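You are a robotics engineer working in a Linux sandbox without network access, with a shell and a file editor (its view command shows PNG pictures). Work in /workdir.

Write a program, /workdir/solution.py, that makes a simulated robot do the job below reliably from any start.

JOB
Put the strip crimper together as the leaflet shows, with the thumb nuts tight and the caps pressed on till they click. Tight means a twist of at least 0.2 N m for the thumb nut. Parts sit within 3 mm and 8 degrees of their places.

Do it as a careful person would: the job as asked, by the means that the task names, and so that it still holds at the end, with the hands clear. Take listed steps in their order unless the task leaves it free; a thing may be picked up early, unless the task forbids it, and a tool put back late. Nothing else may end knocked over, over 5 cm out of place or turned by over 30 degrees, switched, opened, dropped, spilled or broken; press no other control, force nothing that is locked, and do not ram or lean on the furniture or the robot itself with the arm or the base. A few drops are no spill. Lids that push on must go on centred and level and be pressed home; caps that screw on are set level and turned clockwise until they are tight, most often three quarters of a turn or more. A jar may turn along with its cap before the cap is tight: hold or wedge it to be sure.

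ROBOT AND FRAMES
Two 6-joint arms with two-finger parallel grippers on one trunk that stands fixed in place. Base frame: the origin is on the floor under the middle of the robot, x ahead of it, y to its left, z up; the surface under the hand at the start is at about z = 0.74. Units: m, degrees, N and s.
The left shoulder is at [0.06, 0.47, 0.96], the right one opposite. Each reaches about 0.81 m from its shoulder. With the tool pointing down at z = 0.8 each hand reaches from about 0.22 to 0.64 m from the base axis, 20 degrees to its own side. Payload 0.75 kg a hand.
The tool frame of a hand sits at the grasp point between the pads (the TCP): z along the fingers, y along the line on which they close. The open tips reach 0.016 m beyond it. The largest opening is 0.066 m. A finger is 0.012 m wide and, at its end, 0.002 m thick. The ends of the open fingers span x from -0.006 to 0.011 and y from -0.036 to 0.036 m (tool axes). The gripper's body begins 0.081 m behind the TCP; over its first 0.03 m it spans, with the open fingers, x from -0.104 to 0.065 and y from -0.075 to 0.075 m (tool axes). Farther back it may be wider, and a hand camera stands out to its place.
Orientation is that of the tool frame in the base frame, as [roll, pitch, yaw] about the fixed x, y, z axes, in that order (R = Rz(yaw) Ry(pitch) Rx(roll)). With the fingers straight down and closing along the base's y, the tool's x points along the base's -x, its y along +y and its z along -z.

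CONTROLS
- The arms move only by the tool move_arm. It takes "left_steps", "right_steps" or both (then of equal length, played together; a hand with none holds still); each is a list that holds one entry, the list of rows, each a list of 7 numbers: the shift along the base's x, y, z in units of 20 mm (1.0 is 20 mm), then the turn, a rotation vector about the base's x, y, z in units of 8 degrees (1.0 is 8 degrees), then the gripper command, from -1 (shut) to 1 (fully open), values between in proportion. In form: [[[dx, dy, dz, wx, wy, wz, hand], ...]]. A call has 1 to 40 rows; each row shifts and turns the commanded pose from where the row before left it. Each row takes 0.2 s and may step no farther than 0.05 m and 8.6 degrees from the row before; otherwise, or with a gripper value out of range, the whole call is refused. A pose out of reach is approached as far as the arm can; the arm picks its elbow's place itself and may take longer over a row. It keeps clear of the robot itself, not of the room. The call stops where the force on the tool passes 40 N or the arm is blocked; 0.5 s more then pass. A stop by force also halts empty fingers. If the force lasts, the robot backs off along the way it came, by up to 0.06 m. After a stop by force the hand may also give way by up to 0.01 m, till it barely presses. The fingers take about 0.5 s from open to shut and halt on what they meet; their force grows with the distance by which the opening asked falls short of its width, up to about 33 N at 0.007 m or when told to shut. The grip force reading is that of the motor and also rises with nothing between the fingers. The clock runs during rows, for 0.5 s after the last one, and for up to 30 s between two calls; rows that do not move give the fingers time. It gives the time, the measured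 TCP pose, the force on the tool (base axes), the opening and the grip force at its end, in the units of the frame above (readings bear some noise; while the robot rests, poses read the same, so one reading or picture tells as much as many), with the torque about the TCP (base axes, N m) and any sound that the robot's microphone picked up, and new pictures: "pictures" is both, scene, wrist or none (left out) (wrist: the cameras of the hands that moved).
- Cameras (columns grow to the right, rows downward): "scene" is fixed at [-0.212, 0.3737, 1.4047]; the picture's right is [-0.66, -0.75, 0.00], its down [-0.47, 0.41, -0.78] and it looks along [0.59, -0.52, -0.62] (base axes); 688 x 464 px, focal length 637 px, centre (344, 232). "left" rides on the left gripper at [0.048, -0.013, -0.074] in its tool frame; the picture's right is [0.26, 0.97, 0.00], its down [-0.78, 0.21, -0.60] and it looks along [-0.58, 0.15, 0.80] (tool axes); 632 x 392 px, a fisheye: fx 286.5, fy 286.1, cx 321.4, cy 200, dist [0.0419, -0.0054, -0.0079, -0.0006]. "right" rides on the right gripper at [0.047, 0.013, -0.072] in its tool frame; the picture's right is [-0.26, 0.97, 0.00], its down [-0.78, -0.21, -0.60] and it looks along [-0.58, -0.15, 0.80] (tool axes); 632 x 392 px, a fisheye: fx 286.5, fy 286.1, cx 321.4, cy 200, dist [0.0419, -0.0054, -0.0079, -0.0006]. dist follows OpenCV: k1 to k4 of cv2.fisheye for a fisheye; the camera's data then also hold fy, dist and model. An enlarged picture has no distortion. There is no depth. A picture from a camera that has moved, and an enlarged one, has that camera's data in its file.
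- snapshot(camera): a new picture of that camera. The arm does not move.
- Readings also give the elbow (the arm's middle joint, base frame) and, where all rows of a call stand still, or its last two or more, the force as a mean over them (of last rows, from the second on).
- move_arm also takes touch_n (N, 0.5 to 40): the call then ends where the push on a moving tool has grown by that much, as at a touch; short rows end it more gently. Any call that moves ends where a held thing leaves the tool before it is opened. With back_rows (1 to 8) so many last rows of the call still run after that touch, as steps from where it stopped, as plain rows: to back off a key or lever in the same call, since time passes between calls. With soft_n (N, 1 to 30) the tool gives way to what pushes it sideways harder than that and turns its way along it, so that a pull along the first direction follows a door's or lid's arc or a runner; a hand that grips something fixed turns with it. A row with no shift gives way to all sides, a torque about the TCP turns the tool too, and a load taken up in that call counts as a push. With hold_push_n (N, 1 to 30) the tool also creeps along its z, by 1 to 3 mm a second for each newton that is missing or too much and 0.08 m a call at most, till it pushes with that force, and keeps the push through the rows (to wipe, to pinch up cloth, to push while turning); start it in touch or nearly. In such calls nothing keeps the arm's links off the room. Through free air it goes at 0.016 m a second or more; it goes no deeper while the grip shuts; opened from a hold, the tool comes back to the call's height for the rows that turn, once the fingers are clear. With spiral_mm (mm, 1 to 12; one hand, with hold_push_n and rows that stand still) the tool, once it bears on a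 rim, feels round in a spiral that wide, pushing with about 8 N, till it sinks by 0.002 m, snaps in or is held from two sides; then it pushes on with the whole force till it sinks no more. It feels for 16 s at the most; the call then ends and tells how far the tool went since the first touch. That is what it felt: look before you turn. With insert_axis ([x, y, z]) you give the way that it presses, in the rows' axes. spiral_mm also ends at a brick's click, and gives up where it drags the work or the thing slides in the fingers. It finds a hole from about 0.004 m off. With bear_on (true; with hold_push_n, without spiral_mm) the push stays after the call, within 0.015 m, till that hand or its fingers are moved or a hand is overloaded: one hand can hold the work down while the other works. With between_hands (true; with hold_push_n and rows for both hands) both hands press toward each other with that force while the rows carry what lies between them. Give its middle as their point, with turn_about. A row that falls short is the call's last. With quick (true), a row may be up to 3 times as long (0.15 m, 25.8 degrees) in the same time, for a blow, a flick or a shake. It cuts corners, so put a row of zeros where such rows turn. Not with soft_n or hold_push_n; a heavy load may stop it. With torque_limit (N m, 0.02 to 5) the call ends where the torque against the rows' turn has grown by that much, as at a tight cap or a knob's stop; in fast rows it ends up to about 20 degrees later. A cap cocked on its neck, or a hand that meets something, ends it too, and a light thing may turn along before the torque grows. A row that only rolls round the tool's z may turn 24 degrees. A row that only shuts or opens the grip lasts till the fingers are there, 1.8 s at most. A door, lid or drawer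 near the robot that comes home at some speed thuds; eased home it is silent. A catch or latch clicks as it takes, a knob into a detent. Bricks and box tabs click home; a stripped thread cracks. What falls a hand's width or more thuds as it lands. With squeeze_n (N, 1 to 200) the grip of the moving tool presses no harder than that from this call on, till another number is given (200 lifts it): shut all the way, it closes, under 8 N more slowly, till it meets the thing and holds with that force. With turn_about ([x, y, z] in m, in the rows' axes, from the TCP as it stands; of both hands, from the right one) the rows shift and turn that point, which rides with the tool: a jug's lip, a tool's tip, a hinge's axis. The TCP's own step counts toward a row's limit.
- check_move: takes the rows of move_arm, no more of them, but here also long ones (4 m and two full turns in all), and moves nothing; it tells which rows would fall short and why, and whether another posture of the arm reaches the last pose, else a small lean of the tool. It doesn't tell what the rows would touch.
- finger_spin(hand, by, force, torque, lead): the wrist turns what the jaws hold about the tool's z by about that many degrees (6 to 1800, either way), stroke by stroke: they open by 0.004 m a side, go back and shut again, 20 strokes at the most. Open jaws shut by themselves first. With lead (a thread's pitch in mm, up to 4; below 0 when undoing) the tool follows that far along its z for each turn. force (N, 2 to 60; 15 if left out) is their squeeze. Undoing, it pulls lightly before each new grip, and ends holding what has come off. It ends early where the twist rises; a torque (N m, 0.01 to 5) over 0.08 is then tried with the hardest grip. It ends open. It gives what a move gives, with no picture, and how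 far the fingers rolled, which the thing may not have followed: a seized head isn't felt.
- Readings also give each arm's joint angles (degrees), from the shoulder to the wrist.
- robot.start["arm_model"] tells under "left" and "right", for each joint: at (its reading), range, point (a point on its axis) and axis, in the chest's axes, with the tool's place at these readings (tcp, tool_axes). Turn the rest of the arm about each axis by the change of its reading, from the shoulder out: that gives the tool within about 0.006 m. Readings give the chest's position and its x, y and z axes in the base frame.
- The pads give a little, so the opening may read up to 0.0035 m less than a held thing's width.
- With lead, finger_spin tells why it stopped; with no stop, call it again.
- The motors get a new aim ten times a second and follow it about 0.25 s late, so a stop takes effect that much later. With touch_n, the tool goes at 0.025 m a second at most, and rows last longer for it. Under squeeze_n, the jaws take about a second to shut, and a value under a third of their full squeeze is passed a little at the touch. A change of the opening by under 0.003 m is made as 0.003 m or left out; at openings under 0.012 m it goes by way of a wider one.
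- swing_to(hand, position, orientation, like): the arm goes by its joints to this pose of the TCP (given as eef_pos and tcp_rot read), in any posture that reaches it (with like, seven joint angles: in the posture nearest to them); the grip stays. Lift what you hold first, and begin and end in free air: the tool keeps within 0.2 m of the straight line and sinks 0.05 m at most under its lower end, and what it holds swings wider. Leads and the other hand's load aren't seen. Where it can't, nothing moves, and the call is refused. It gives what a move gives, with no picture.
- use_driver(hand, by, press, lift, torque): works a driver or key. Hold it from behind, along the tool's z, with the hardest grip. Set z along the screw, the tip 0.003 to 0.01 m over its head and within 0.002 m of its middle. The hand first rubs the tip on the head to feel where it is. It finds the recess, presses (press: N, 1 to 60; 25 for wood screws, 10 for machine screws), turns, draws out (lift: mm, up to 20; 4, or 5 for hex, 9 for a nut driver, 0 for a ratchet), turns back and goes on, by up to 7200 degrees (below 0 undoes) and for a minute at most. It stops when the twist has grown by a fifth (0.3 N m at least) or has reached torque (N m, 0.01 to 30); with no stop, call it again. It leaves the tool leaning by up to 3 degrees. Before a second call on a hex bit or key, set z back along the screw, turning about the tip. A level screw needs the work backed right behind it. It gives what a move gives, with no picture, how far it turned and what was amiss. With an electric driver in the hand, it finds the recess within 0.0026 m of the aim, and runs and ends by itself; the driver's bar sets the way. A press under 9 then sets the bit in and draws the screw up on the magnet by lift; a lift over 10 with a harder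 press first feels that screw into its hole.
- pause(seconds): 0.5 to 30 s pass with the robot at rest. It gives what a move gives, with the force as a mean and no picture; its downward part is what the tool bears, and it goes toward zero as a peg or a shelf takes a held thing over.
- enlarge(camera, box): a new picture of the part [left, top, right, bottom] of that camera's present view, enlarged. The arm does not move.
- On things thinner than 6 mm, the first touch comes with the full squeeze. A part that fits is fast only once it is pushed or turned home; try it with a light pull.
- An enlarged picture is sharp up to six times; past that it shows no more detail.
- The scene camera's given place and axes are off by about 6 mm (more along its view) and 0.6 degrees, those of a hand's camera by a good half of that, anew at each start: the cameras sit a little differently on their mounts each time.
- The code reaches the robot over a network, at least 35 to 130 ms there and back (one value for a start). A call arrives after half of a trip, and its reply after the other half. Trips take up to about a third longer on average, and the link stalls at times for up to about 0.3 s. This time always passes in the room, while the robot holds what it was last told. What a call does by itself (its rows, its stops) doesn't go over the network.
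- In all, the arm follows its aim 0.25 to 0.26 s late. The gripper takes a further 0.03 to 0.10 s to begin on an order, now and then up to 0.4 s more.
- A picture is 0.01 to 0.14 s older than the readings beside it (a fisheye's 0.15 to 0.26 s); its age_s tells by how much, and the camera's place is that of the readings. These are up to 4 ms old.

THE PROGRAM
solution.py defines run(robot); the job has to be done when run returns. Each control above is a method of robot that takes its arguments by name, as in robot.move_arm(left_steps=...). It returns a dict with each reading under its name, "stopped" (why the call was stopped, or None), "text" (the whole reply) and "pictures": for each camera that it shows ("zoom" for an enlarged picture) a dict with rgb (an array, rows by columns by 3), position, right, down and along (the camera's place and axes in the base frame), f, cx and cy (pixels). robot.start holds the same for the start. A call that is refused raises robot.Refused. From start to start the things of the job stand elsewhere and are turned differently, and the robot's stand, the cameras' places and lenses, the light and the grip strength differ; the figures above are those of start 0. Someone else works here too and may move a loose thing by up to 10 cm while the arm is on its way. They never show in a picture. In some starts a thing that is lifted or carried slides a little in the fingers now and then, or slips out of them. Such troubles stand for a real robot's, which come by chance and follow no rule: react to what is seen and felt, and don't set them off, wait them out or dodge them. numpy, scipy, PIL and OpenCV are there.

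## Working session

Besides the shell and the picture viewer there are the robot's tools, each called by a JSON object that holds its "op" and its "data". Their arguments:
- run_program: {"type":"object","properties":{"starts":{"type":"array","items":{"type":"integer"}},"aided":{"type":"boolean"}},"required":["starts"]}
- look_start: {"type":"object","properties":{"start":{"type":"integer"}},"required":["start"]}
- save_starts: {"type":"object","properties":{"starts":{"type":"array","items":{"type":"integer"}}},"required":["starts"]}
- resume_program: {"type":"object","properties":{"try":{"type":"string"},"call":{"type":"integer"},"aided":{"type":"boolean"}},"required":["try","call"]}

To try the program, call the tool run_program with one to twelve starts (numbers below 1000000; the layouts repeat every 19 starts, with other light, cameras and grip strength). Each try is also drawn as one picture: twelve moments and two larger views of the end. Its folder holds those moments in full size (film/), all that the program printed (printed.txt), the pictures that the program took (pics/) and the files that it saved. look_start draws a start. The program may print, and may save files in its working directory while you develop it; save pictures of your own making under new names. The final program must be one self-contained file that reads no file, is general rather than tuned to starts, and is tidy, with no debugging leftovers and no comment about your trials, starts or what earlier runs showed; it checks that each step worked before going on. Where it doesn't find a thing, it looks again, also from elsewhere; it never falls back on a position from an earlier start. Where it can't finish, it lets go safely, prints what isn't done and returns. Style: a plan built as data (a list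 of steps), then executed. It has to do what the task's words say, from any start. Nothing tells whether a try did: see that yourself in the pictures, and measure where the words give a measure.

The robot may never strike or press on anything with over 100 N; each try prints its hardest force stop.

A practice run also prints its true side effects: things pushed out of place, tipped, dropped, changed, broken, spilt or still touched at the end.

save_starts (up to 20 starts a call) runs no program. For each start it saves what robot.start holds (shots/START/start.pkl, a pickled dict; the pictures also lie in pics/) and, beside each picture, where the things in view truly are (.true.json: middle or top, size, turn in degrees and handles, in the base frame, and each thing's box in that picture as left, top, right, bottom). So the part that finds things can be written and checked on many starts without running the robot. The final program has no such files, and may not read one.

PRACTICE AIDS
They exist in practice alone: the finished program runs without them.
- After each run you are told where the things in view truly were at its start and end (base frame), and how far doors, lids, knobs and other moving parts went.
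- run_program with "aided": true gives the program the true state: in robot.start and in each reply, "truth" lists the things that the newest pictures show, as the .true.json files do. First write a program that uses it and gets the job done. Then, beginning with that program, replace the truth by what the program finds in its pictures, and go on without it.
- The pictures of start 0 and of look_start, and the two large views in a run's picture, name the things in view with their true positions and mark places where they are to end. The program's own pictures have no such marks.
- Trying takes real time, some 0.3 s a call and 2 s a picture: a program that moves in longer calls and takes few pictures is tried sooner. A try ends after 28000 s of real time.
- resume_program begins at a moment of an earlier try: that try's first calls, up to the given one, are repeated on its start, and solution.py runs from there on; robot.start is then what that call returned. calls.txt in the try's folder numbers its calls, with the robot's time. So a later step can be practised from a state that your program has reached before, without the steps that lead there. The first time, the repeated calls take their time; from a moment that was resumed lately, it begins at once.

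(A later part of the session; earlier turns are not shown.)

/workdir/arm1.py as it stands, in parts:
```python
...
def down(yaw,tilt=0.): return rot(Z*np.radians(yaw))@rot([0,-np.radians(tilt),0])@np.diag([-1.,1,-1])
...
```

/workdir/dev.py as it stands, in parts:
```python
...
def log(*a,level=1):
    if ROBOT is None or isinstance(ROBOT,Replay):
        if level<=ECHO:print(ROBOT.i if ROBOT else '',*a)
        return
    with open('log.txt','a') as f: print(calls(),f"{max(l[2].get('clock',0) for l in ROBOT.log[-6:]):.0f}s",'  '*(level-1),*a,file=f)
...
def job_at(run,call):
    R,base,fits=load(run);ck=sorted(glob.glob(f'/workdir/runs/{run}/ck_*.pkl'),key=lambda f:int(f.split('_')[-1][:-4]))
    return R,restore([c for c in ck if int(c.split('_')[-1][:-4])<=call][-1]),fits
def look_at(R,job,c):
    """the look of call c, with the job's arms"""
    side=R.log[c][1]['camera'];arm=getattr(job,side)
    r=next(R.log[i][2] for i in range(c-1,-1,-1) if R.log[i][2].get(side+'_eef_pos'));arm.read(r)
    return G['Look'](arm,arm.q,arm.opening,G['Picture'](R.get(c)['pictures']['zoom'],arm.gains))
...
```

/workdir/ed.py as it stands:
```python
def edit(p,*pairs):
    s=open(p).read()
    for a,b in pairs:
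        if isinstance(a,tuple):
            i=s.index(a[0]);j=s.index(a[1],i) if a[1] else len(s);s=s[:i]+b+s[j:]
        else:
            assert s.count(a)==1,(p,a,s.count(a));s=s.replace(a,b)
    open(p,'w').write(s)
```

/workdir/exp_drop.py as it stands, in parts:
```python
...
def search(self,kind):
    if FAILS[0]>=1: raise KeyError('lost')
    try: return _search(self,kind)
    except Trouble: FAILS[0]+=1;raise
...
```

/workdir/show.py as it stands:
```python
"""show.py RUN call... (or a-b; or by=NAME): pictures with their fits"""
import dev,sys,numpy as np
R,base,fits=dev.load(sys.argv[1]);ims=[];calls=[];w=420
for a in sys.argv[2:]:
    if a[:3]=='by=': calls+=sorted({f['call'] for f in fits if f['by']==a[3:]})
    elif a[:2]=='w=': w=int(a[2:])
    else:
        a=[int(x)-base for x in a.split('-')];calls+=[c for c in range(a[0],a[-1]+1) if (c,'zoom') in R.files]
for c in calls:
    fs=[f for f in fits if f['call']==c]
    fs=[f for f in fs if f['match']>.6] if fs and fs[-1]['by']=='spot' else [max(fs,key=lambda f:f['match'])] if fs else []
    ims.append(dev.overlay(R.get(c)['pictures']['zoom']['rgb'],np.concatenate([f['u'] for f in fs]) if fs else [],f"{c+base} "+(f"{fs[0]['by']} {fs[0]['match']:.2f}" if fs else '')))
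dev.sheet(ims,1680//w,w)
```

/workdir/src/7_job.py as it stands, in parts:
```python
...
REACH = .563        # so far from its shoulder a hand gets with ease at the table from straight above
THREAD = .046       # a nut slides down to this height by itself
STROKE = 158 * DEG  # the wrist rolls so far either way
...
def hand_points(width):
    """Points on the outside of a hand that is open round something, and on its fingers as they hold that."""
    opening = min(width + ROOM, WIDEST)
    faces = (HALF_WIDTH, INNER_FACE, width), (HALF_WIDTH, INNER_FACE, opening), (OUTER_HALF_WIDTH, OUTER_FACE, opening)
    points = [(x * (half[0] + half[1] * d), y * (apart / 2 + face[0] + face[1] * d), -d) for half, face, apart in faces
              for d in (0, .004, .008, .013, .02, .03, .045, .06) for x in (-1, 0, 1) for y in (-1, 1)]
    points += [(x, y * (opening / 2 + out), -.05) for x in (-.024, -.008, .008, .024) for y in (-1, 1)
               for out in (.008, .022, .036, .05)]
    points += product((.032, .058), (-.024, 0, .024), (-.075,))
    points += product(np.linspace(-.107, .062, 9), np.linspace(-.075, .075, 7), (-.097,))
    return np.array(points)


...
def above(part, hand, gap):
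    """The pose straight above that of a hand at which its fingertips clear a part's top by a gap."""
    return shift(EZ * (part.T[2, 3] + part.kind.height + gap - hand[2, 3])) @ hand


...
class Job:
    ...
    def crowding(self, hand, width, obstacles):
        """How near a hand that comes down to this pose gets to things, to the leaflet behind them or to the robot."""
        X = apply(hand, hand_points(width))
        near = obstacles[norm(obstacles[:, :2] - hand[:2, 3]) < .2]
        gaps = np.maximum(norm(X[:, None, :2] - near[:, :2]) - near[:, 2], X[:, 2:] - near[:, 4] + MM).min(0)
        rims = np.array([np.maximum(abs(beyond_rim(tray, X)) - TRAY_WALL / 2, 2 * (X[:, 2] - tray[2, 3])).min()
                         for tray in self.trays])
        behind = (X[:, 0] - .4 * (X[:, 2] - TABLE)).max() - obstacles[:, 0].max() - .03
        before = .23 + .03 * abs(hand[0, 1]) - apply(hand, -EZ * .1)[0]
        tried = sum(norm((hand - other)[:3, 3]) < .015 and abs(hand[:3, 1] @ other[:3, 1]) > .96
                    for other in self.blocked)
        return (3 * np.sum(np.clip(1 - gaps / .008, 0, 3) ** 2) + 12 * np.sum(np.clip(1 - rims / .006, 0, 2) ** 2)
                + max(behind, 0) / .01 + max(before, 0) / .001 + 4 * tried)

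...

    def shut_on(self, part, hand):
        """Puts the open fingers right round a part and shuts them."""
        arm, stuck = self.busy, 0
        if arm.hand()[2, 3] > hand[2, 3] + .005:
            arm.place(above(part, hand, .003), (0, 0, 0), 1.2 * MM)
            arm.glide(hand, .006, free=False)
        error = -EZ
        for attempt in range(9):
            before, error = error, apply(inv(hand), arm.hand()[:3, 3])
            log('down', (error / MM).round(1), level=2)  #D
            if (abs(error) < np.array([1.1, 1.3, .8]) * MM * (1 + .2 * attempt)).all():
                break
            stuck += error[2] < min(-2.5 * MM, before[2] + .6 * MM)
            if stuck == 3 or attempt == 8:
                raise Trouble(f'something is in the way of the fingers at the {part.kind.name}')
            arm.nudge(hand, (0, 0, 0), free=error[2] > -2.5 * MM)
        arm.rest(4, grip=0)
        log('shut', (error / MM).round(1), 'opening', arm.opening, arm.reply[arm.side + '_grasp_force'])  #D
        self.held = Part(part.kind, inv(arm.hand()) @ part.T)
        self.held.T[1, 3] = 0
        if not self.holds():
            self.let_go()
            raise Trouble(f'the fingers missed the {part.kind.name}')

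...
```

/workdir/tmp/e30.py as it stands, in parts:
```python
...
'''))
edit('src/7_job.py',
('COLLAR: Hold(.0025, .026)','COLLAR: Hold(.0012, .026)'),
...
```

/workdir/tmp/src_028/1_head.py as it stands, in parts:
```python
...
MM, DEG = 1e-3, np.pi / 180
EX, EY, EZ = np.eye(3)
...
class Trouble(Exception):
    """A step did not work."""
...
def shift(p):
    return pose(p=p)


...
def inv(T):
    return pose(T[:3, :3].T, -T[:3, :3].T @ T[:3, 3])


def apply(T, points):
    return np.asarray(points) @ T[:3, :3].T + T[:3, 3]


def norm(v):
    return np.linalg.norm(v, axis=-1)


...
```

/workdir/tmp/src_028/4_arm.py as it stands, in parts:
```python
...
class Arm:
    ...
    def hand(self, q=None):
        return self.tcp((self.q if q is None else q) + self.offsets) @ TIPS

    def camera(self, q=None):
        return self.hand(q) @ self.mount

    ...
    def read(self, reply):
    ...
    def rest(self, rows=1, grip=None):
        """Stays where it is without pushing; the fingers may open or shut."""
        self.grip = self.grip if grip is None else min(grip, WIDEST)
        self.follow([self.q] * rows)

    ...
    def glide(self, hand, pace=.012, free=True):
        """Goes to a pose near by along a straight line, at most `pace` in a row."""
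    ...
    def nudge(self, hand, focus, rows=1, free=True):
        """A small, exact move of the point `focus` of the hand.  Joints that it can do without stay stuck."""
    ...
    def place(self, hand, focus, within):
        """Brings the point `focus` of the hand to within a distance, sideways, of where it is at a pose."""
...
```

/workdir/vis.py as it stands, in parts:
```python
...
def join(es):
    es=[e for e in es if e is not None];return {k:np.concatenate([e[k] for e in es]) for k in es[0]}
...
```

View /workdir/tmp/m1.png

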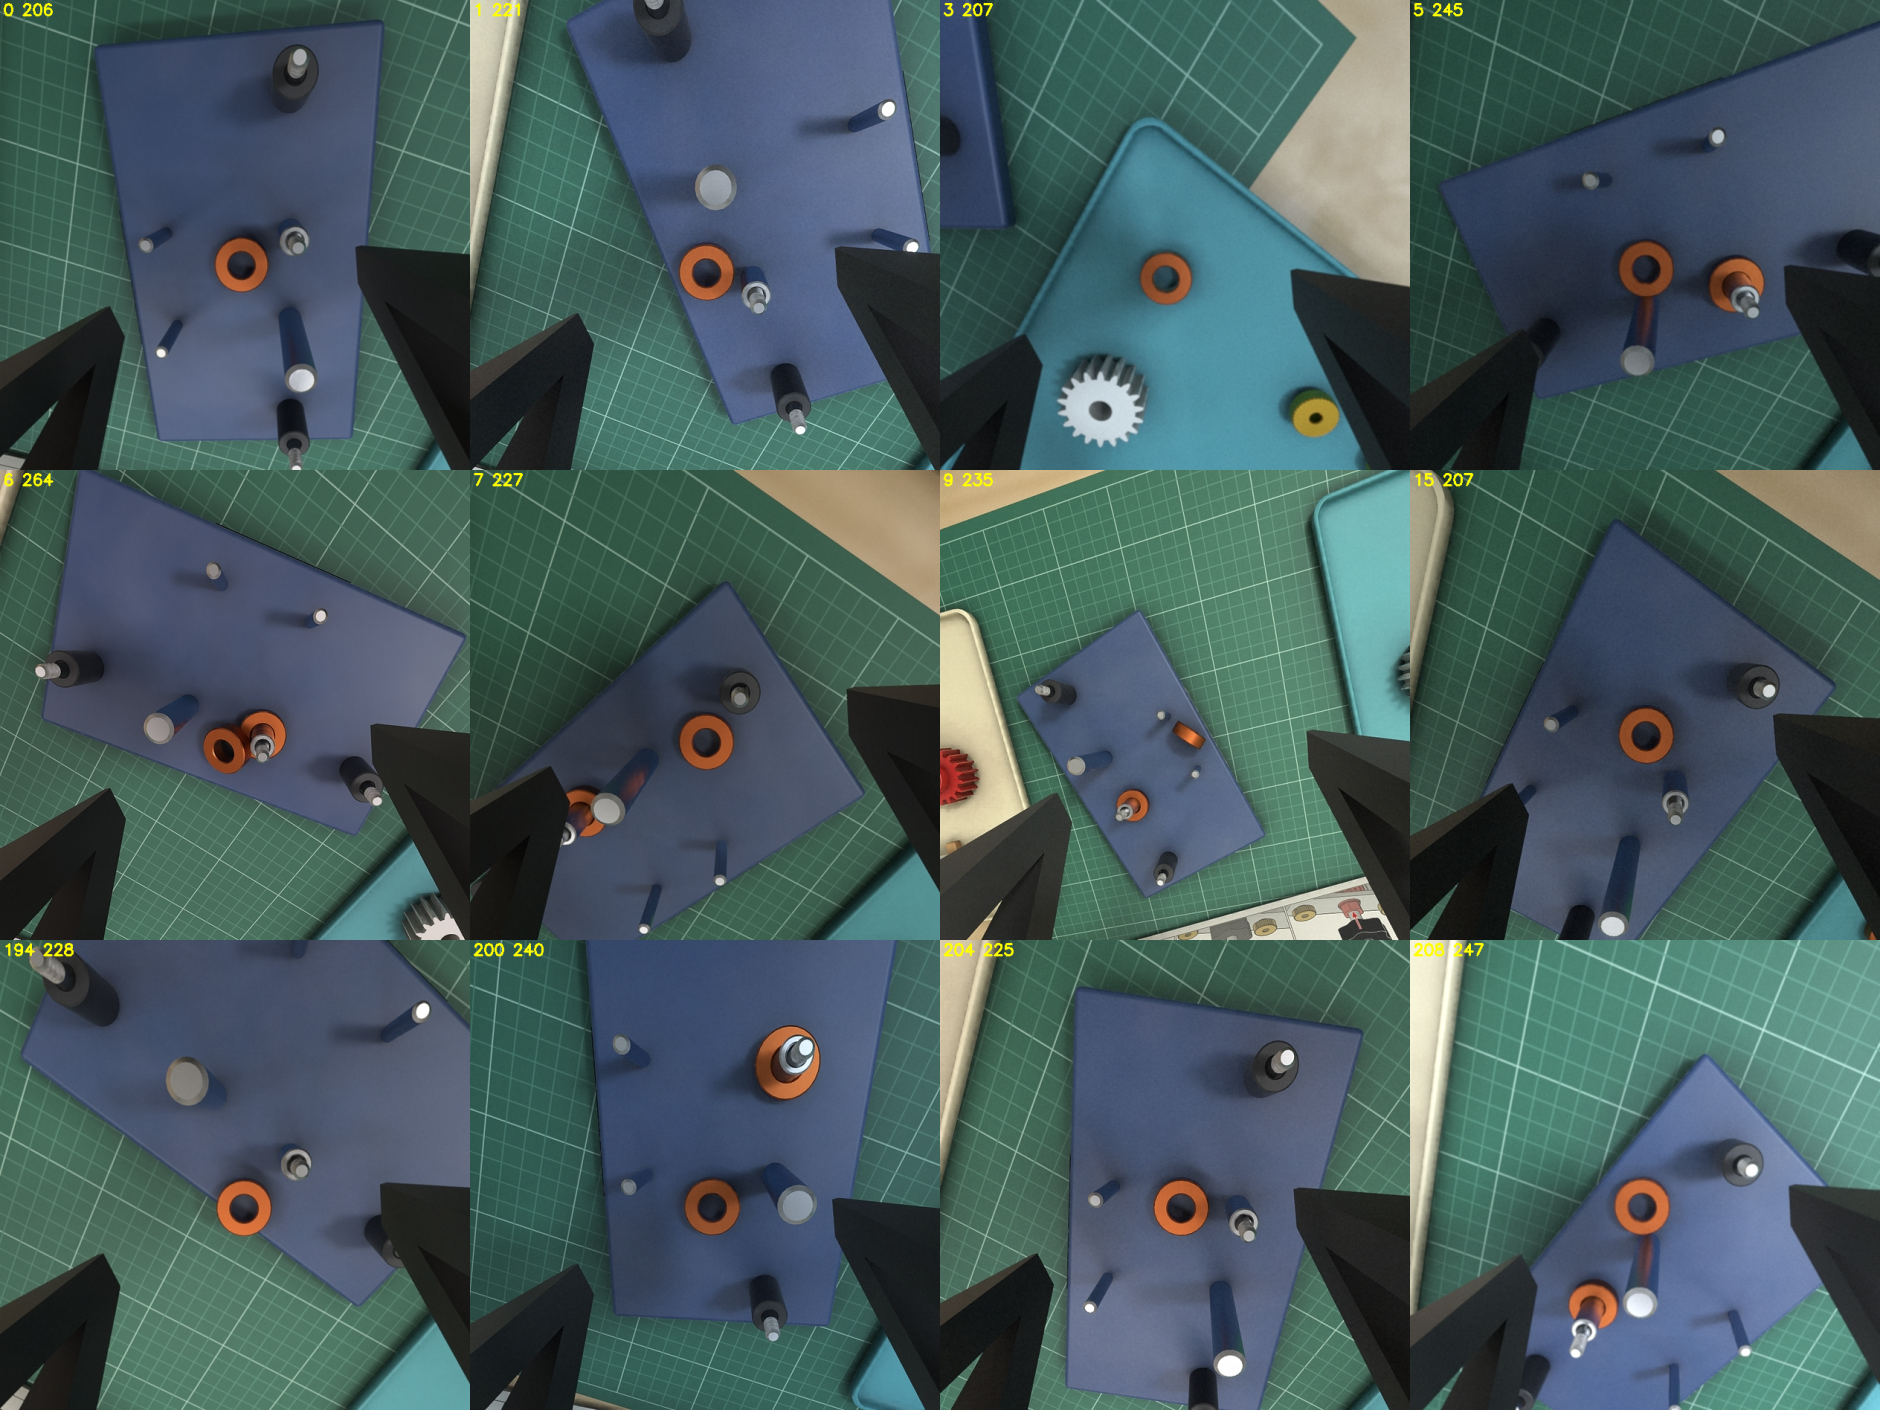

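View /workdir/tmp/m.png

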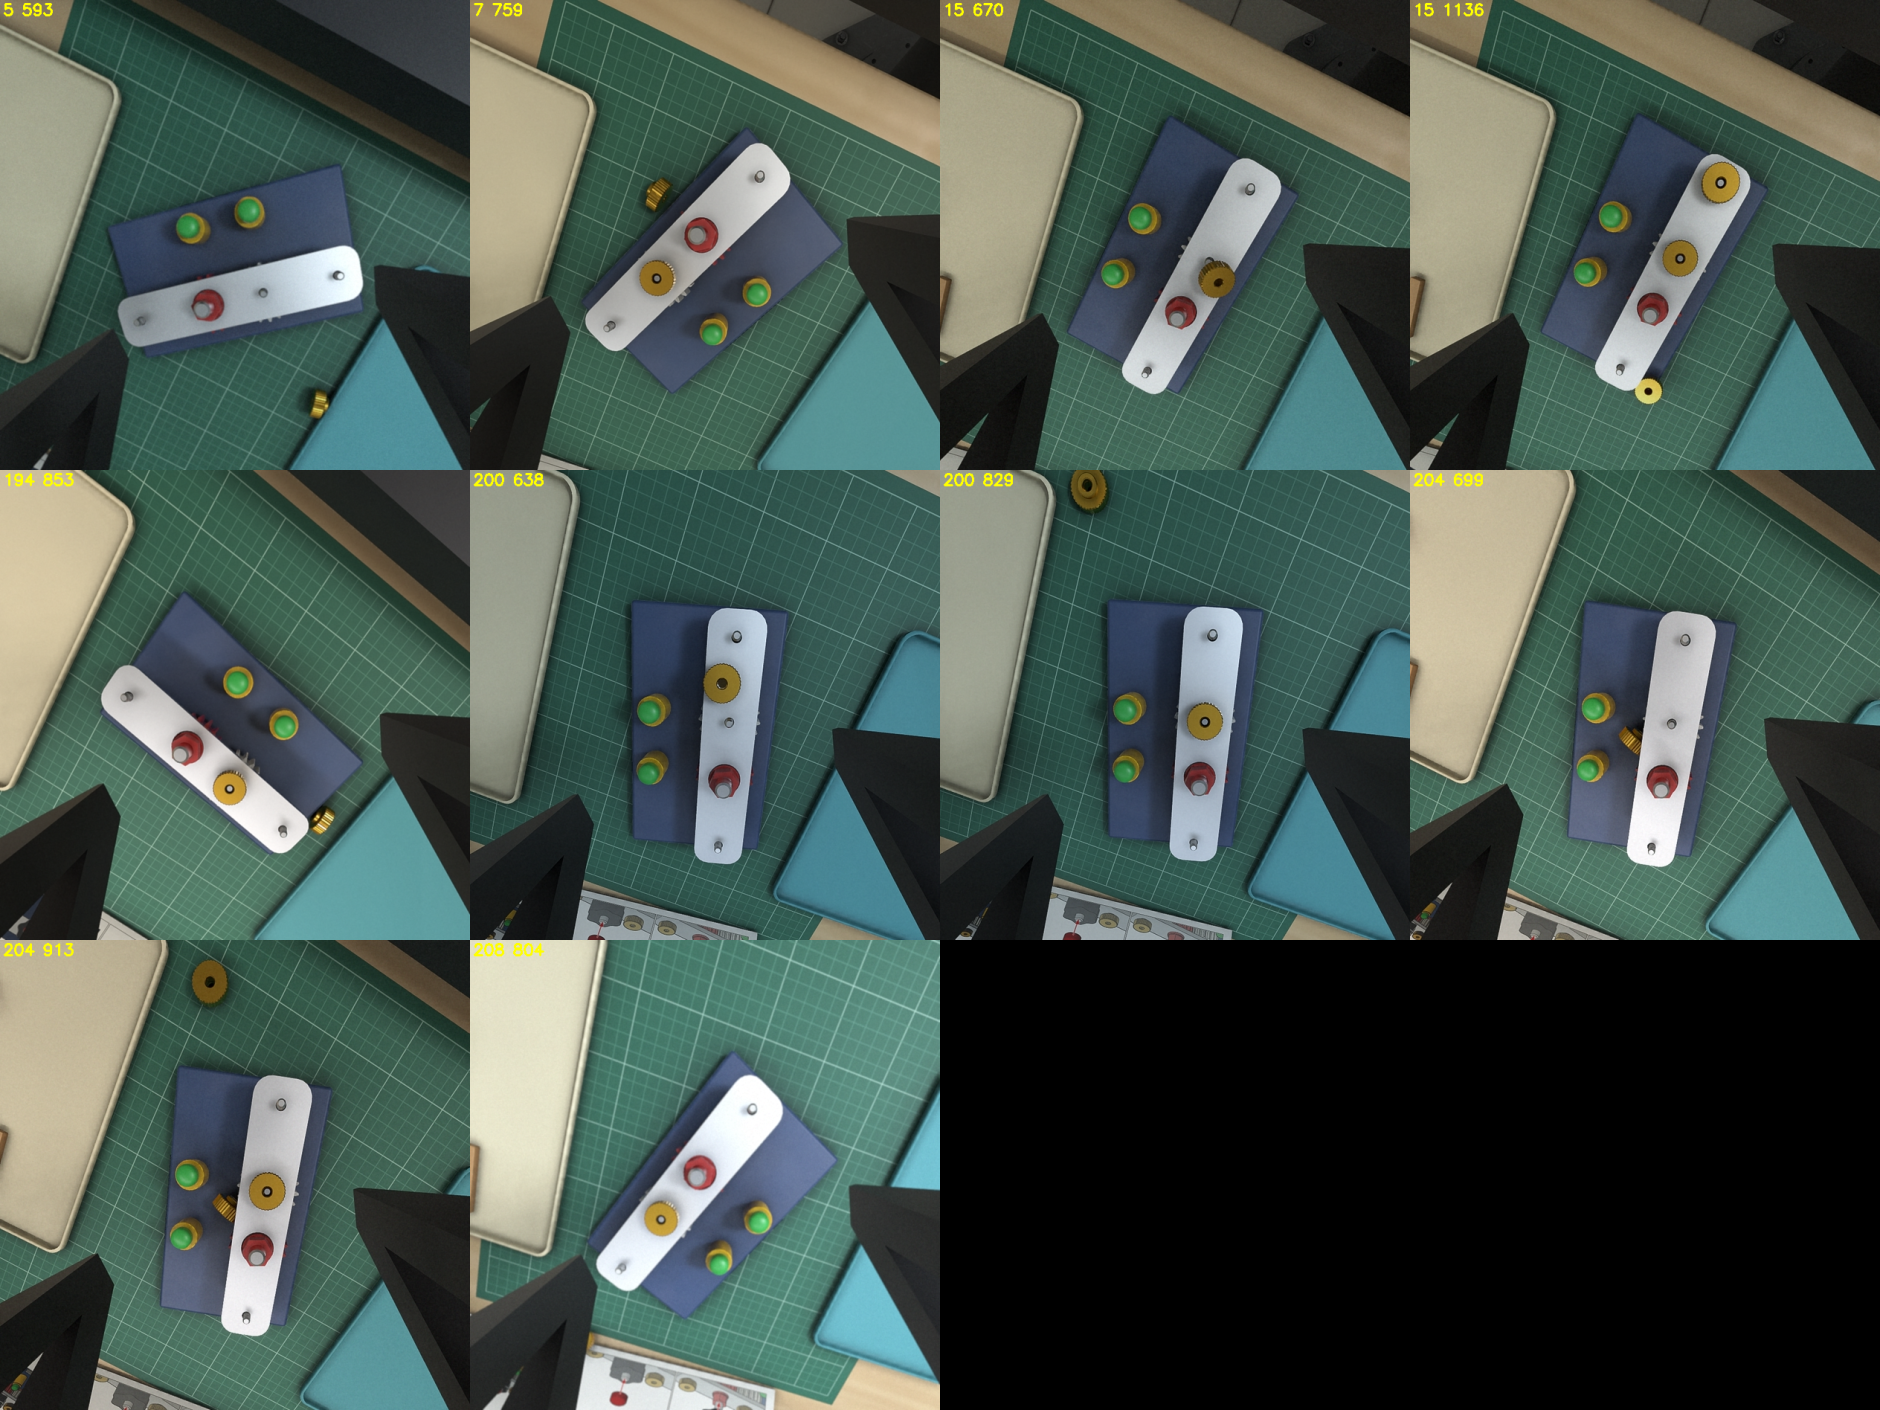

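```bash
cd /workdir && grep -E "^(20[6-9]|21[0-9]|3[12][0-9]) " runs/029_start0/log.txt | sed -E 's/ +/ /g; s/\[ /[/g; s/ \]/]/g' | cut -c1-150 | head -70; grep grasp runs/029_start0/log.txt | tail -8; grep grasp runs/029_start1/log.txt | tail -8
```

```text
206 272s grasp bronze collar right yaw 120 lean 0 cost 2.2
207 276s follow 12 err [-0.12 0.01 -0.25 -0.13 0.24 -0.12] way [-1 -1 1 -1 -1 -1] F [9.4 6.2 -2.8]
208 278s follow 4 err [-1.17 -0.09 -0.63 0.09 0.29 0.74] way [1 1 1 1 -1 1] F [5. -2.1 9.6]
209 278s close 0.94 [-0.4 0.8 0.3]
210 280s follow 2 err [-1.5 -0.96 -0.26 -0.64 0.05 0.95] way [1 1 1 -1 -1 -1] F [3.8 -7.6 21.5]
210 280s place [10.23 -7.98 7.68]
211 281s follow 1 err [-1.8 -0.34 -0.05 -0.31 -0.24 0.87] way [1 1 0 1 1 -1] F [2.6 -12.5 17.9]
211 281s place [8.51 -10.56 2.62]
212 282s follow 1 err [-1.94 -0.26 -0.17 0.03 -0.06 0.5] way [1 1 0 0 1 -1] F [0.8 -14.9 18.1]
212 282s place [8.47 -10.62 2.41]
213 282s follow 1 err [-1.93 -0.35 -0. 0. -0.32 0.52] way [1 1 0 0 1 -1] F [2.7 -14.7 19.3]
213 282s place [8.47 -10.62 2.41]
214 284s follow 1 err [-1.93 -0.35 0. 0. -0.32 0.52] way [1 1 0 0 1 -1] F [4.8 -14.5 19.5]
214 284s place [8.47 -10.62 2.41]
215 284s follow 1 err [-1.9 -0.35 -0. -0.14 -0.31 0.66] way [1 1 0 0 1 -1] F [7.8 -14.9 19.5]
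216 286s follow 4 err [-2.01 -0.84 -0.3 -0.54 -0.14 0.89] way [1 1 1 1 -1 -1] F [5.6 -19.5 30.8]
216 286s down [15.3 -5.5 -6.9]
217 287s follow 1 err [-2.02 -0.94 -0.05 -0.49 -0.49 0.85] way [1 1 0 1 1 -1] F [2.1 -20.8 27.6]
217 287s down [15.4 -5. -6.8]
218 288s follow 1 err [-2.01 -0.95 -0.01 -0.49 -0.57 0.86] way [1 1 0 1 1 -1] F [1.3 -21. 26.3]
218 288s down [15.3 -5. -6.7]
219 289s follow 1 err [-2.03 -0.86 -0.16 -0.47 -0.32 0.81] way [1 1 0 1 1 -1] F [0.5 -21.2 27.]
219 289s down [15.5 -4.9 -6.6]
219 289s TROUBLE something is in the way of the fingers at the bronze collar
310 400s follow 6 err [0.43 -0.74 -0.23 -0.31 0.28 -1.16] way [-1 -1 1 -1 -1 -1] F [9.8 7. -2.4]
311 400s base 0.87 382 [0.09 -0.01 0.11 0.28 0.98 0.45]
312 400s check 0.14 [0. -0. 0. -0. -0.4 0.1]
313 400s check 0.15 [0. 0. 0. 0.2 0.1 33.9]
313 400s far 0.488
314 402s follow 1 err [0.13 0.69 -0.32 0.3 0.18 0.9] way [-1 1 -1 1 1 1] F [-8.7 -4.9 -0.5]
315 402s grasp bronze collar right yaw 60 lean 0 cost 8.0
316 405s follow 5 err [0.13 -0.65 0.19 -0.24 -0.32 -0.43] way [-1 -1 1 -1 -1 -1] F [10.1 7.3 -2.3]
317 406s follow 4 err [-0.86 -0.19 -0.03 0.31 -0.45 0.56] way [-1 1 1 1 -1 1] F [7. 0. 6.9]
318 406s close 0.99 [-0.2 0.3 0.3]
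319 408s follow 2 err [-0.2 -1.15 -0.27 -0.91 0.32 -1.46] way [1 1 1 -1 -1 -1] F [5.4 -9.9 23.]
319 408s place [6.03 -0.97 9.13]
320 409s follow 1 err [-0.19 -0.57 -0.65 -0.82 0.57 -0.61] way [1 1 0 1 1 1] F [0.4 -15. 24.9]
320 409s place [5.73 -0.76 6.55]
321 410s follow 1 err [-0.49 -0.39 -0.56 -0.29 0.03 -0.16] way [0 1 1 1 -1 0] F [7.3 -6.9 26.5]
321 410s place [6.74 -1.01 4.87]
322 411s follow 1 err [-0.58 -0.44 -0.4 -0.07 -0.14 -0.24] way [1 1 0 0 1 1] F [-0.2 -15. 26.7]
322 411s place [6.38 -1.2 4.6]
323 412s follow 1 err [-0.42 -0.48 -0.39 -0.46 -0.21 0.26] way [1 0 1 0 -1 1] F [13.7 -8.5 21.1]
323 412s place [6.62 -0.99 4.93]
324 413s follow 1 err [-0.51 -0.37 -0.49 -0.19 -0.03 -0.24] way [1 1 0 1 1 0] F [3.1 -13.9 25.5]
325 414s TROUBLE the right arm was stopped: stopped in row 4 (right hand): the force on the tool passed its limit at 40 N (the readings are from after
327 417s follow 4 err [2.42 0.74 0.77 1.14 -0.29 0.28] way [0 -1 -1 1 1 -1] F [-0.4 0.4 -6.7]
329 418s follow 1 err [2.49 0.61 -0.11 0.15 0.01 1.33] way [0 -1 -1 -1 1 1] F [3.9 2.2 -4.9]
178 240s  grasp bronze collar right yaw 5 lean 0 cost 0.0
206 272s  grasp bronze collar right yaw 120 lean 0 cost 2.2
231 303s  grasp bronze collar right yaw -40 lean 0 cost 4.1
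260 338s  grasp bronze collar right yaw -20 lean 0 cost 7.2
289 370s  grasp bronze collar right yaw 120 lean 0 cost 7.4
315 402s  grasp bronze collar right yaw 60 lean 0 cost 8.0
337 426s  grasp bronze collar right yaw -40 lean 0 cost 7.7
351 445s  grasp bronze collar right yaw 40 lean 0 cost 10.3
190 262s  grasp bronze collar right yaw 20 lean 0 cost 0.0
221 295s  grasp bronze collar right yaw 110 lean 0 cost 4.3
241 317s  grasp bronze collar right yaw 90 lean 0 cost 5.1
265 343s  grasp bronze collar right yaw 75 lean 0 cost 8.7
291 370s  grasp bronze collar right yaw 110 lean 0 cost 8.3
313 393s  grasp bronze collar right yaw -45 lean 0 cost 8.8
344 426s  grasp bronze collar right yaw 40 lean 0 cost 11.5
375 459s  grasp bronze collar right yaw 40 lean 0 cost 0.1
```

```bash
cd /workdir && awk '$1>=222 && $1<=230' runs/029_start1/log.txt | sed -E 's/ +/ /g; s/\[ /[/g; s/ \]/]/g' | cut -c1-150; awk '$1>=834 && $1<=847' runs/029_start200/log.txt | sed -E 's/ +/ /g; s/\[ /[/g; s/ \]/]/g' | cut -c1-150
```

```text
222 298s follow 10 err [-0.15 0.06 -0.28 -0.22 -0.04 -0.03] way [-1 -1 1 -1 -1 -1] F [10. 10. -2.5]
223 300s follow 4 err [0.08 -0.05 0.06 -0.05 -0.27 0.6] way [1 1 1 1 -1 1] F [3.8 1.6 4.5]
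224 300s close 0.96 [0.4 -0.4 0.4]
225 301s follow 2 err [0.04 0.02 -0.05 0.44 0.22 -0.25] way [-1 1 1 1 -1 -1] F [1.1 1.6 4.5]
225 301s place [-1.48 0.96 0.]
226 302s follow 1 err [0.09 0.01 0.03 -0.17 -0.1 0.26] way [0 0 0 -1 -1 1] F [3.2 1.3 -0.2]
226 302s place [-0.03 0.32 -0.12]
227 303s follow 2 err [0.06 -0.31 -0.01 0.06 0.29 0.03] way [-1 1 1 1 -1 -1] F [-2.7 -1.6 8.4]
227 303s down [-0.6 0.1 -2.6]
228 304s follow 1 err [0.08 -0.28 -0.08 -0.07 0.27 0.05] way [0 1 0 -1 -1 0] F [-7.7 -5.5 9.2]
228 304s down [-0.6 -0.3 -2.6]
229 305s follow 1 err [0.02 -0.32 -0.01 0.12 0.15 -0.11] way [-1 1 0 0 -1 0] F [-8. -5.1 10.7]
229 305s down [-0.7 -0.5 -2.7]
230 306s follow 1 err [0.03 -0.31 -0.01 0.17 0.12 -0.37] way [0 1 0 -1 -1 1] F [-7.5 -5.3 9.3]
230 306s down [-0.9 -0.4 -2.6]
230 306s TROUBLE something is in the way of the fingers at the bronze collar
834 1032s follow 5 err [0.05 -0.54 0.01 -0.09 0.05 0.11] way [-1 -1 1 -1 -1 -1] F [8.6 5.1 -3.1]
835 1032s grasp thumb nut right yaw -7 lean 0 cost 0.0
836 1034s follow 6 err [-0.08 -0.33 -0.24 -0. 0.39 -0.1] way [-1 -1 1 -1 -1 1] F [6.7 3.8 -1.8]
837 1036s follow 5 err [0.02 0.29 -0.14 -0.09 0.21 0.03] way [1 1 1 1 -1 1] F [1.4 0.1 3.5]
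838 1036s close 0.99 [0.5 -0. -1.1]
839 1037s follow 2 err [0.01 0.19 -0.12 0.12 0.1 -0.06] way [-1 1 1 1 -1 -1] F [0.2 2.3 4.4]
839 1037s place [-0.19 0.19 -0.64]
840 1039s follow 3 err [-0.01 -0.43 0.07 0.3 0.6 -0.26] way [0 1 1 -1 -1 1] F [-3. -1.3 18.2]
840 1039s down [1.2 -0.4 -2.1]
841 1040s follow 1 err [0.03 -0.39 0.04 0.13 0.6 -0.05] way [0 1 0 -1 -1 1] F [-5.5 -3.9 23.4]
841 1040s down [1.1 -0.4 -2.]
842 1041s follow 1 err [0. -0.38 0. 0.22 0.68 0.] way [0 1 0 -1 -1 0] F [-9.4 -4.2 26.7]
842 1041s down [1.1 -0.4 -2.]
843 1042s follow 1 err [0. -0.38 0. 0.22 0.68 0.] way [0 1 0 -1 -1 0] F [-8. -5.3 27.1]
843 1042s down [1.1 -0.4 -2.]
844 1043s follow 1 err [0.02 -0.4 0.05 0.09 0.57 0.13] way [0 1 0 -1 -1 0] F [-11.1 -5.5 31.7]
844 1043s down [1. -0.5 -2.]
845 1044s follow 1 err [-0. -0.38 -0. 0.14 0.66 -0.] way [0 1 0 -1 -1 0] F [-11.5 -6.7 34.9]
845 1044s down [1. -0.5 -2.]
846 1045s follow 1 err [-0. -0.36 -0. 0.14 0.64 -0.] way [0 1 0 -1 -1 0] F [-12.7 -6.9 36.6]
846 1045s down [1. -0.5 -1.9]
847 1045s TROUBLE the right arm was stopped: stopped in row 2 (right hand): the force on the tool passed its limit at 47 N (the readings are from afte
```

```bash
cd /workdir && cat > tmp/chk16.py <<'EOF'
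import sys;sys.path.insert(0,'/workdir')
import dev,numpy as np
for run in sys.argv[1:]:
    L=open(f'/workdir/runs/{run}/log.txt').read().splitlines()
    cs=[int(l.split()[0]) for l in L if 'TROUBLE something' in l or 'passed its' in l]
    for c in cs:
        R,job,fits=dev.job_at(run,c);G=dev.G;arm=job.right
        f=[f for f in fits if f['call']<=c and f['by']=='fit_base'][-1]
        look=dev.look_at(R,job,f['call']);base=arm.camera(look.q)@f['T']
        r=R.log[c][2];arm.read(r);H=arm.hand()
        print(run,c,'op',arm.opening,'F',arm.force,'tips',(G['apply'](G['inv'](base),H[:3,3])*1e3).round(1))
        for p in G['POSTS']:
            X=G['apply'](G['inv'](H)@base,[p.x,p.y,p.height])
            if np.linalg.norm(X[:2])<.075: print('    ',p.name,'x %.0f  y-op/2 %.0f  d %.0f'%(X[0]*1e3,(abs(X[1])-arm.opening/2)*1e3,-X[2]*1e3))
EOF
python3 tmp/chk16.py 029_start0 029_start1
```

```text
029_start0 219 op 0.0367 F [  0.5 -21.2  27. ] tips [ -1.3 -15.8   8. ]
     middle stud x -40  y-op/2 -4  d 45
     shaft x -34  y-op/2 11  d 65
     pin x 19  y-op/2 6  d 31
     other pin x 26  y-op/2 4  d 31
029_start0 249 op 0.0348 F [-28.7  -3.3  23.9] tips [-8.7  5.6  2.1]
     outer stud x 50  y-op/2 33  d 51
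     middle stud x 21  y-op/2 -15  d 51
     shaft x -2  y-op/2 17  d 71
     pin x -29  y-op/2 18  d 37
     other pin x -54  y-op/2 -13  d 37
029_start0 278 op 0.0356 F [ -4.6 -13.2  17.4] tips [-5.6 -3.9  2.8]
     middle stud x 29  y-op/2 -8  d 50
     shaft x -5  y-op/2 20  d 70
     pin x -8  y-op/2 20  d 36
     other pin x -44  y-op/2 -10  d 36
029_start0 304 op 0.0365 F [  8.3 -19.2  23.5] tips [  1.6 -14.8   7.2]
     middle stud x -40  y-op/2 -2  d 47
     shaft x -33  y-op/2 9  d 65
     pin x 19  y-op/2 9  d 32
     other pin x 26  y-op/2 1  d 31
029_start0 325 op 0.0367 F [ 2.4  0.8 -2.5] tips [ 0.4 -4.5 13.8]
     middle stud x -1  y-op/2 15  d 40
     shaft x -35  y-op/2 -13  d 59
     pin x 39  y-op/2 -8  d 26
     other pin x 4  y-op/2 23  d 25
029_start0 340 op 0.0356 F [-4.1 -2.7  5.3] tips [-12.6  16.   54.7]
     outer stud x 40  y-op/2 34  d -2
     middle stud x 10  y-op/2 -13  d -2
     shaft x -13  y-op/2 14  d 19
     pin x -40  y-op/2 20  d -16
     other pin x -65  y-op/2 -16  d -15
029_start0 361 op 0.0359 F [4.6 1.7 3.3] tips [ -6.2 -10.2   8.9]
     middle stud x 3  y-op/2 17  d 44
     shaft x -38  y-op/2 1  d 64
     pin x 27  y-op/2 2  d 30
     other pin x -17  y-op/2 19  d 30
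029_start1 230 op 0.0376 F [-7.5 -5.3  9.3] tips [-11.8  40.9   4. ]
     outer stud x -44  y-op/2 34  d 49
     middle stud x -21  y-op/2 -17  d 49
     shaft x -3  y-op/2 19  d 69
029_start1 254 op 0.037 F [  1.6 -15.3  22.9] tips [-9.6 52.8  8.7]
     outer stud x -70  y-op/2 9  d 44
     middle stud x -30  y-op/2 -6  d 45
     shaft x 0  y-op/2 25  d 65
029_start1 279 op 0.0366 F [-1.1  4.7 24.3] tips [-19.5  34.6  12.8]
     outer stud x -58  y-op/2 1  d 39
     middle stud x -9  y-op/2 -9  d 40
     shaft x 28  y-op/2 13  d 61
     pin x -41  y-op/2 42  d 26
029_start1 302 op 0.0373 F [7.1 6.1 6.6] tips [-11.7  40.    3.6]
     outer stud x -43  y-op/2 35  d 49
     middle stud x -20  y-op/2 -17  d 49
     shaft x -3  y-op/2 19  d 70
029_start1 331 op 0.0366 F [18.7 -2.4  5.3] tips [-9.6 53.3  0.6]
     outer stud x 30  y-op/2 50  d 53
     middle stud x 31  y-op/2 -6  d 53
     shaft x 31  y-op/2 13  d 72
```

```bash
cd /workdir && cat > tmp/chk17.py <<'EOF'
import re,glob,numpy as np,collections
rows=[]
for f in sorted(glob.glob('/workdir/runs/02[3489]_*/log.txt')):
    seq=[];F=None;kind=None
    for l in open(f):
        m=re.search(r' grasp (\w+( \w+)?) (left|right)',l)
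        if m: kind=m[1]
        m=re.search(r'follow.* F \[(.*?)\]',l)
        if m: F=float(m[1].split()[2])
        m=re.search(r' down \[(.*?)\]',l)
        if m and 'set down' not in l: seq.append((float(m[1].split()[2]),F))
        if ' shut [' in l or 'TROUBLE' in l:
            if seq: rows.append((f.split('/')[-2],l.split()[0],kind,'shut' in l,seq))
            seq=[]
print(len(rows),collections.Counter(len(r[4]) for r in rows))
F=np.array([r[4][-1][1] for r in rows if r[3]]);print(np.percentile(F,[1,5,50,95,99,100]))
for r in rows:
    if max(x[1] for x in r[4])>13 or not r[3] or len(r[4])>7: print(*r[:4],' '.join(f'{a}/{b:.0f}' for a,b in r[4]))
EOF
python3 tmp/chk17.py
```

```text
2033 Counter({1: 870, 2: 597, 3: 370, 4: 126, 5: 34, 6: 17, 7: 11, 9: 6, 8: 2})
[-7.2   -6.     2.     4.4    5.088  6.8  ]
023_start218 143 steel bush False -3.9/4 -3.5/4 -2.6/3
023_start219 924 thumb nut False -4.4/-0 -2.9/2 -2.7/2
024_start246 808 thumb nut False -3.1/-2 -3.2/1 -3.1/1 -3.1/1
028_start218 165 steel bush False -1.4/4 3.1/2 -2.8/-5 -3.2/-5 -2.8/-1
029_start0 219 bronze collar False -6.9/31 -6.8/28 -6.7/26 -6.6/27
029_start0 249 bronze collar False -2.1/22 -2.1/20 -2.1/21 -2.1/23 -2.0/24 -2.0/24 -1.9/25 -1.9/24 -1.9/24
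029_start0 278 bronze collar False -2.2/16 -2.4/12 -2.4/17 -2.5/15 -2.5/16 -2.5/16 -2.5/18 -2.2/10 -2.3/17
029_start0 304 bronze collar False -9.1/28 -9.0/27 -7.6/27 -7.8/23 -7.0/27 -6.9/24
029_start1 230 bronze collar False -2.6/8 -2.6/9 -2.7/11 -2.6/9
029_start1 254 bronze collar False -8.2/22 -8.2/23 -8.1/24 -8.1/23
029_start1 279 bronze collar False -11.8/26 -11.1/23 -10.9/24 -10.9/25 -10.9/24
029_start1 302 bronze collar False -2.7/13 -2.6/10 -2.6/9 -2.5/10 -2.5/10 -2.5/11 -2.9/7
029_start1 331 bronze collar False -12.5/30 -11.5/27 -11.4/27 -10.0/29 -9.7/24 0.4/12 0.5/3 0.5/3 0.5/5
029_start1 362 bronze collar True 0.5/6 0.5/-1 0.4/-2 0.3/-2 0.2/-1 0.1/-2 0.1/-1 0.0/-2
029_start200 847 thumb nut False -2.1/18 -2.0/23 -2.0/27 -2.0/27 -2.0/32 -2.0/35 -1.9/37
029_start200 868 thumb nut False -2.5/24 -2.6/21 -2.6/26 -2.6/25
029_start200 892 thumb nut False -2.3/13 -2.3/15 -2.2/15 -2.2/18 -2.2/18 -2.2/22 -2.3/21 -2.2/14 -2.2/22
029_start200 918 thumb nut False -2.3/17 -2.3/16 -2.3/22 -2.3/29 -2.2/29 -2.2/33 -2.2/33 -2.2/35 -2.2/37
029_start200 944 thumb nut False -2.1/21 -2.2/18 -2.2/21 -2.1/26 -2.1/28 -2.1/29 -2.1/31 -2.1/31 -2.1/36
029_start200 968 thumb nut False -2.0/18 -2.0/19 -2.0/26 -2.0/30 -2.0/31 -2.0/34 -2.0/35 -2.1/36
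029_start200 992 thumb nut False -2.3/18 -2.3/15 -2.3/24 -2.3/26 -2.2/30 -2.2/31 -2.2/35
```

```bash
cd /workdir && cat > tmp/e31.py <<'EOF'
import sys;sys.path.insert(0,'/workdir')
from ed import edit
edit('src/7_job.py',
(('''    def shut_on(self, part, hand):''','''        arm.rest(4, grip=0)
        log('shut\''''),
'''    def shut_on(self, part, hand):
        """Puts the open fingers right round a part and shuts them; they may stay a little high if they touch down."""
        arm, least = self.busy, hand[2, 3]
        if arm.hand()[2, 3] > least + .005:
            arm.place(above(part, hand, .003), (0, 0, 0), 1.2 * MM)
            arm.glide(hand, .006, free=False)
        for attempt in range(10):
            error, touches = apply(inv(hand), arm.hand()[:3, 3]), arm.force[2] > TOUCH
            log('down', (error / MM).round(1), level=2)  #D
            if (abs(error) < np.array([1.1, 1.3, .8]) * MM * (1 + .2 * attempt)).all():
                break
            if attempt == 9 or touches and arm.hand()[2, 3] > least + .003:
                raise Trouble(f'something is in the way of the fingers at the {part.kind.name}')
            if touches:
                hand = hand @ shift(EZ * min(error[2] - .5 * MM, 0))
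            arm.nudge(hand, (0, 0, 0), free=not touches)
'''),
('''THREAD = .046 ''','''TOUCH = 9           # an upward force on a hand, in N, that its joints' friction does not feign as it sinks
THREAD = .046 '''))
edit('src/7_job.py',
('''              for d in (0, .004, .008, .013, .02, .03, .045, .06) for x in (-1, 0, 1) for y in (-1, 1)]
    points += [(x, y * (opening / 2 + out), -.05) for x in (-.024, -.008, .008, .024) for y in (-1, 1)
               for out in (.008, .022, .036, .05)]
''','''              for d in (0, .004, .008, .013, .02, .03, .04, .05, .06) for x in np.linspace(-1, 1, 5) for y in (-1, 1)]
    points += [(x, y * (opening / 2 + out), -.05) for x in np.linspace(-.024, .024, 7) for y in (-1, 1)
               for out in np.linspace(.008, .05, 7)]
'''),
('''        gaps = np.maximum(norm(X[:, None, :2] - near[:, :2]) - near[:, 2], X[:, 2:] - near[:, 4] + MM).min(0)
''','''        beside, below = norm(X[:, None, :2] - near[:, :2]) - near[:, 2], near[:, 4] - X[:, 2:]
        gaps, sunk = np.maximum(beside, MM - below).min(0), np.where(beside < MM, below, 0).max(0).clip(0)
'''),
('''                + max(behind, 0) / .01 + max(before, 0) / .001 + 4 * tried)''',
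'''                + sunk.sum() / .002 + max(behind, 0) / .01 + max(before, 0) / .001 + 4 * tried)'''))
EOF
python3 tmp/e31.py && python3 lint.py x; cat tmp/chk12.py
```

```text
undefined kind in top
unused __post_init__
unused checkpoint
import sys;sys.path.insert(0,'/workdir')
import dev,numpy as np,time
dev.ECHO=0
for n,run in enumerate(dev.RUNS):
    R,job,end,fits=dev.first_job(run);G=dev.G;DEG=G['DEG'];globals().update({k:G[k] for k in 'inv upright HOLDS CLEAR REACH Part Trouble'.split()})
    for a in job.arms: a.limits[0,4]=8*DEG
    looks=dev.survey_looks(R,job,end)[:12]
    job.trays=G['find_trays'](looks,G['TABLE']);job.blocked=[];job.missed={};out=[]
    for step in G['PLAN']:
        part=job.choose(step.kind)
        if part is None: out.append('!!no '+step.kind.name);continue
        arm=job.busy=job.arm_for(part)
        try:
            if not(arm is job.right and arm.reach(part.middle)<REACH):
                pt=job.free_spot(part);lean=G['lean_for'](max(arm.reach(part.middle),arm.reach(pt)))
                hand=job.choose_grasp(part,lean);c0=job.crowding(hand,HOLDS[part.kind].width,job.obstacles(but=part));job.loose.remove(part)
                held=inv(hand)@part.T;ob=job.obstacles()
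                h2=job.easiest(arm,[upright(pt,y)@inv(held) for y in np.arange(0,360,10)*DEG],lambda h:job.crowding(h,HOLDS[part.kind].width,ob))
                if h2 is None: out.append('!!no set down '+part.kind.name)
                else:
                    qs=[arm.solve(h) for h in(hand,arm.over(hand,CLEAR),h2,arm.over(h2,CLEAR))];c=job.crowding(h2,HOLDS[part.kind].width,ob)
                    if any(q is None for q in qs): out.append('!!over '+part.kind.name)
                    elif c>1 or c0>2 or max(abs(q[3]) for q in qs)>25*DEG: out.append(f'{part.kind.name[:7]} {arm.side[0]} lean{lean/DEG:.0f} c{c0:.1f},{c:.1f} q3 {[round(q[3]/DEG) for q in qs]} q4 {[round(q[4]/DEG) for q in qs]}')
            else:
                hand=job.choose_grasp(part);c0=job.crowding(hand,HOLDS[part.kind].width,job.obstacles(but=part));job.loose.remove(part)
                if c0>2: out.append(f'{part.kind.name[:7]} c{c0:.1f}')
        except Trouble as e: out.append('!!'+str(e))
        job.fitted.append(Part(step.kind,upright([step.post.x,step.post.y,step.seat])))
    print(n,'; '.join(out))
```

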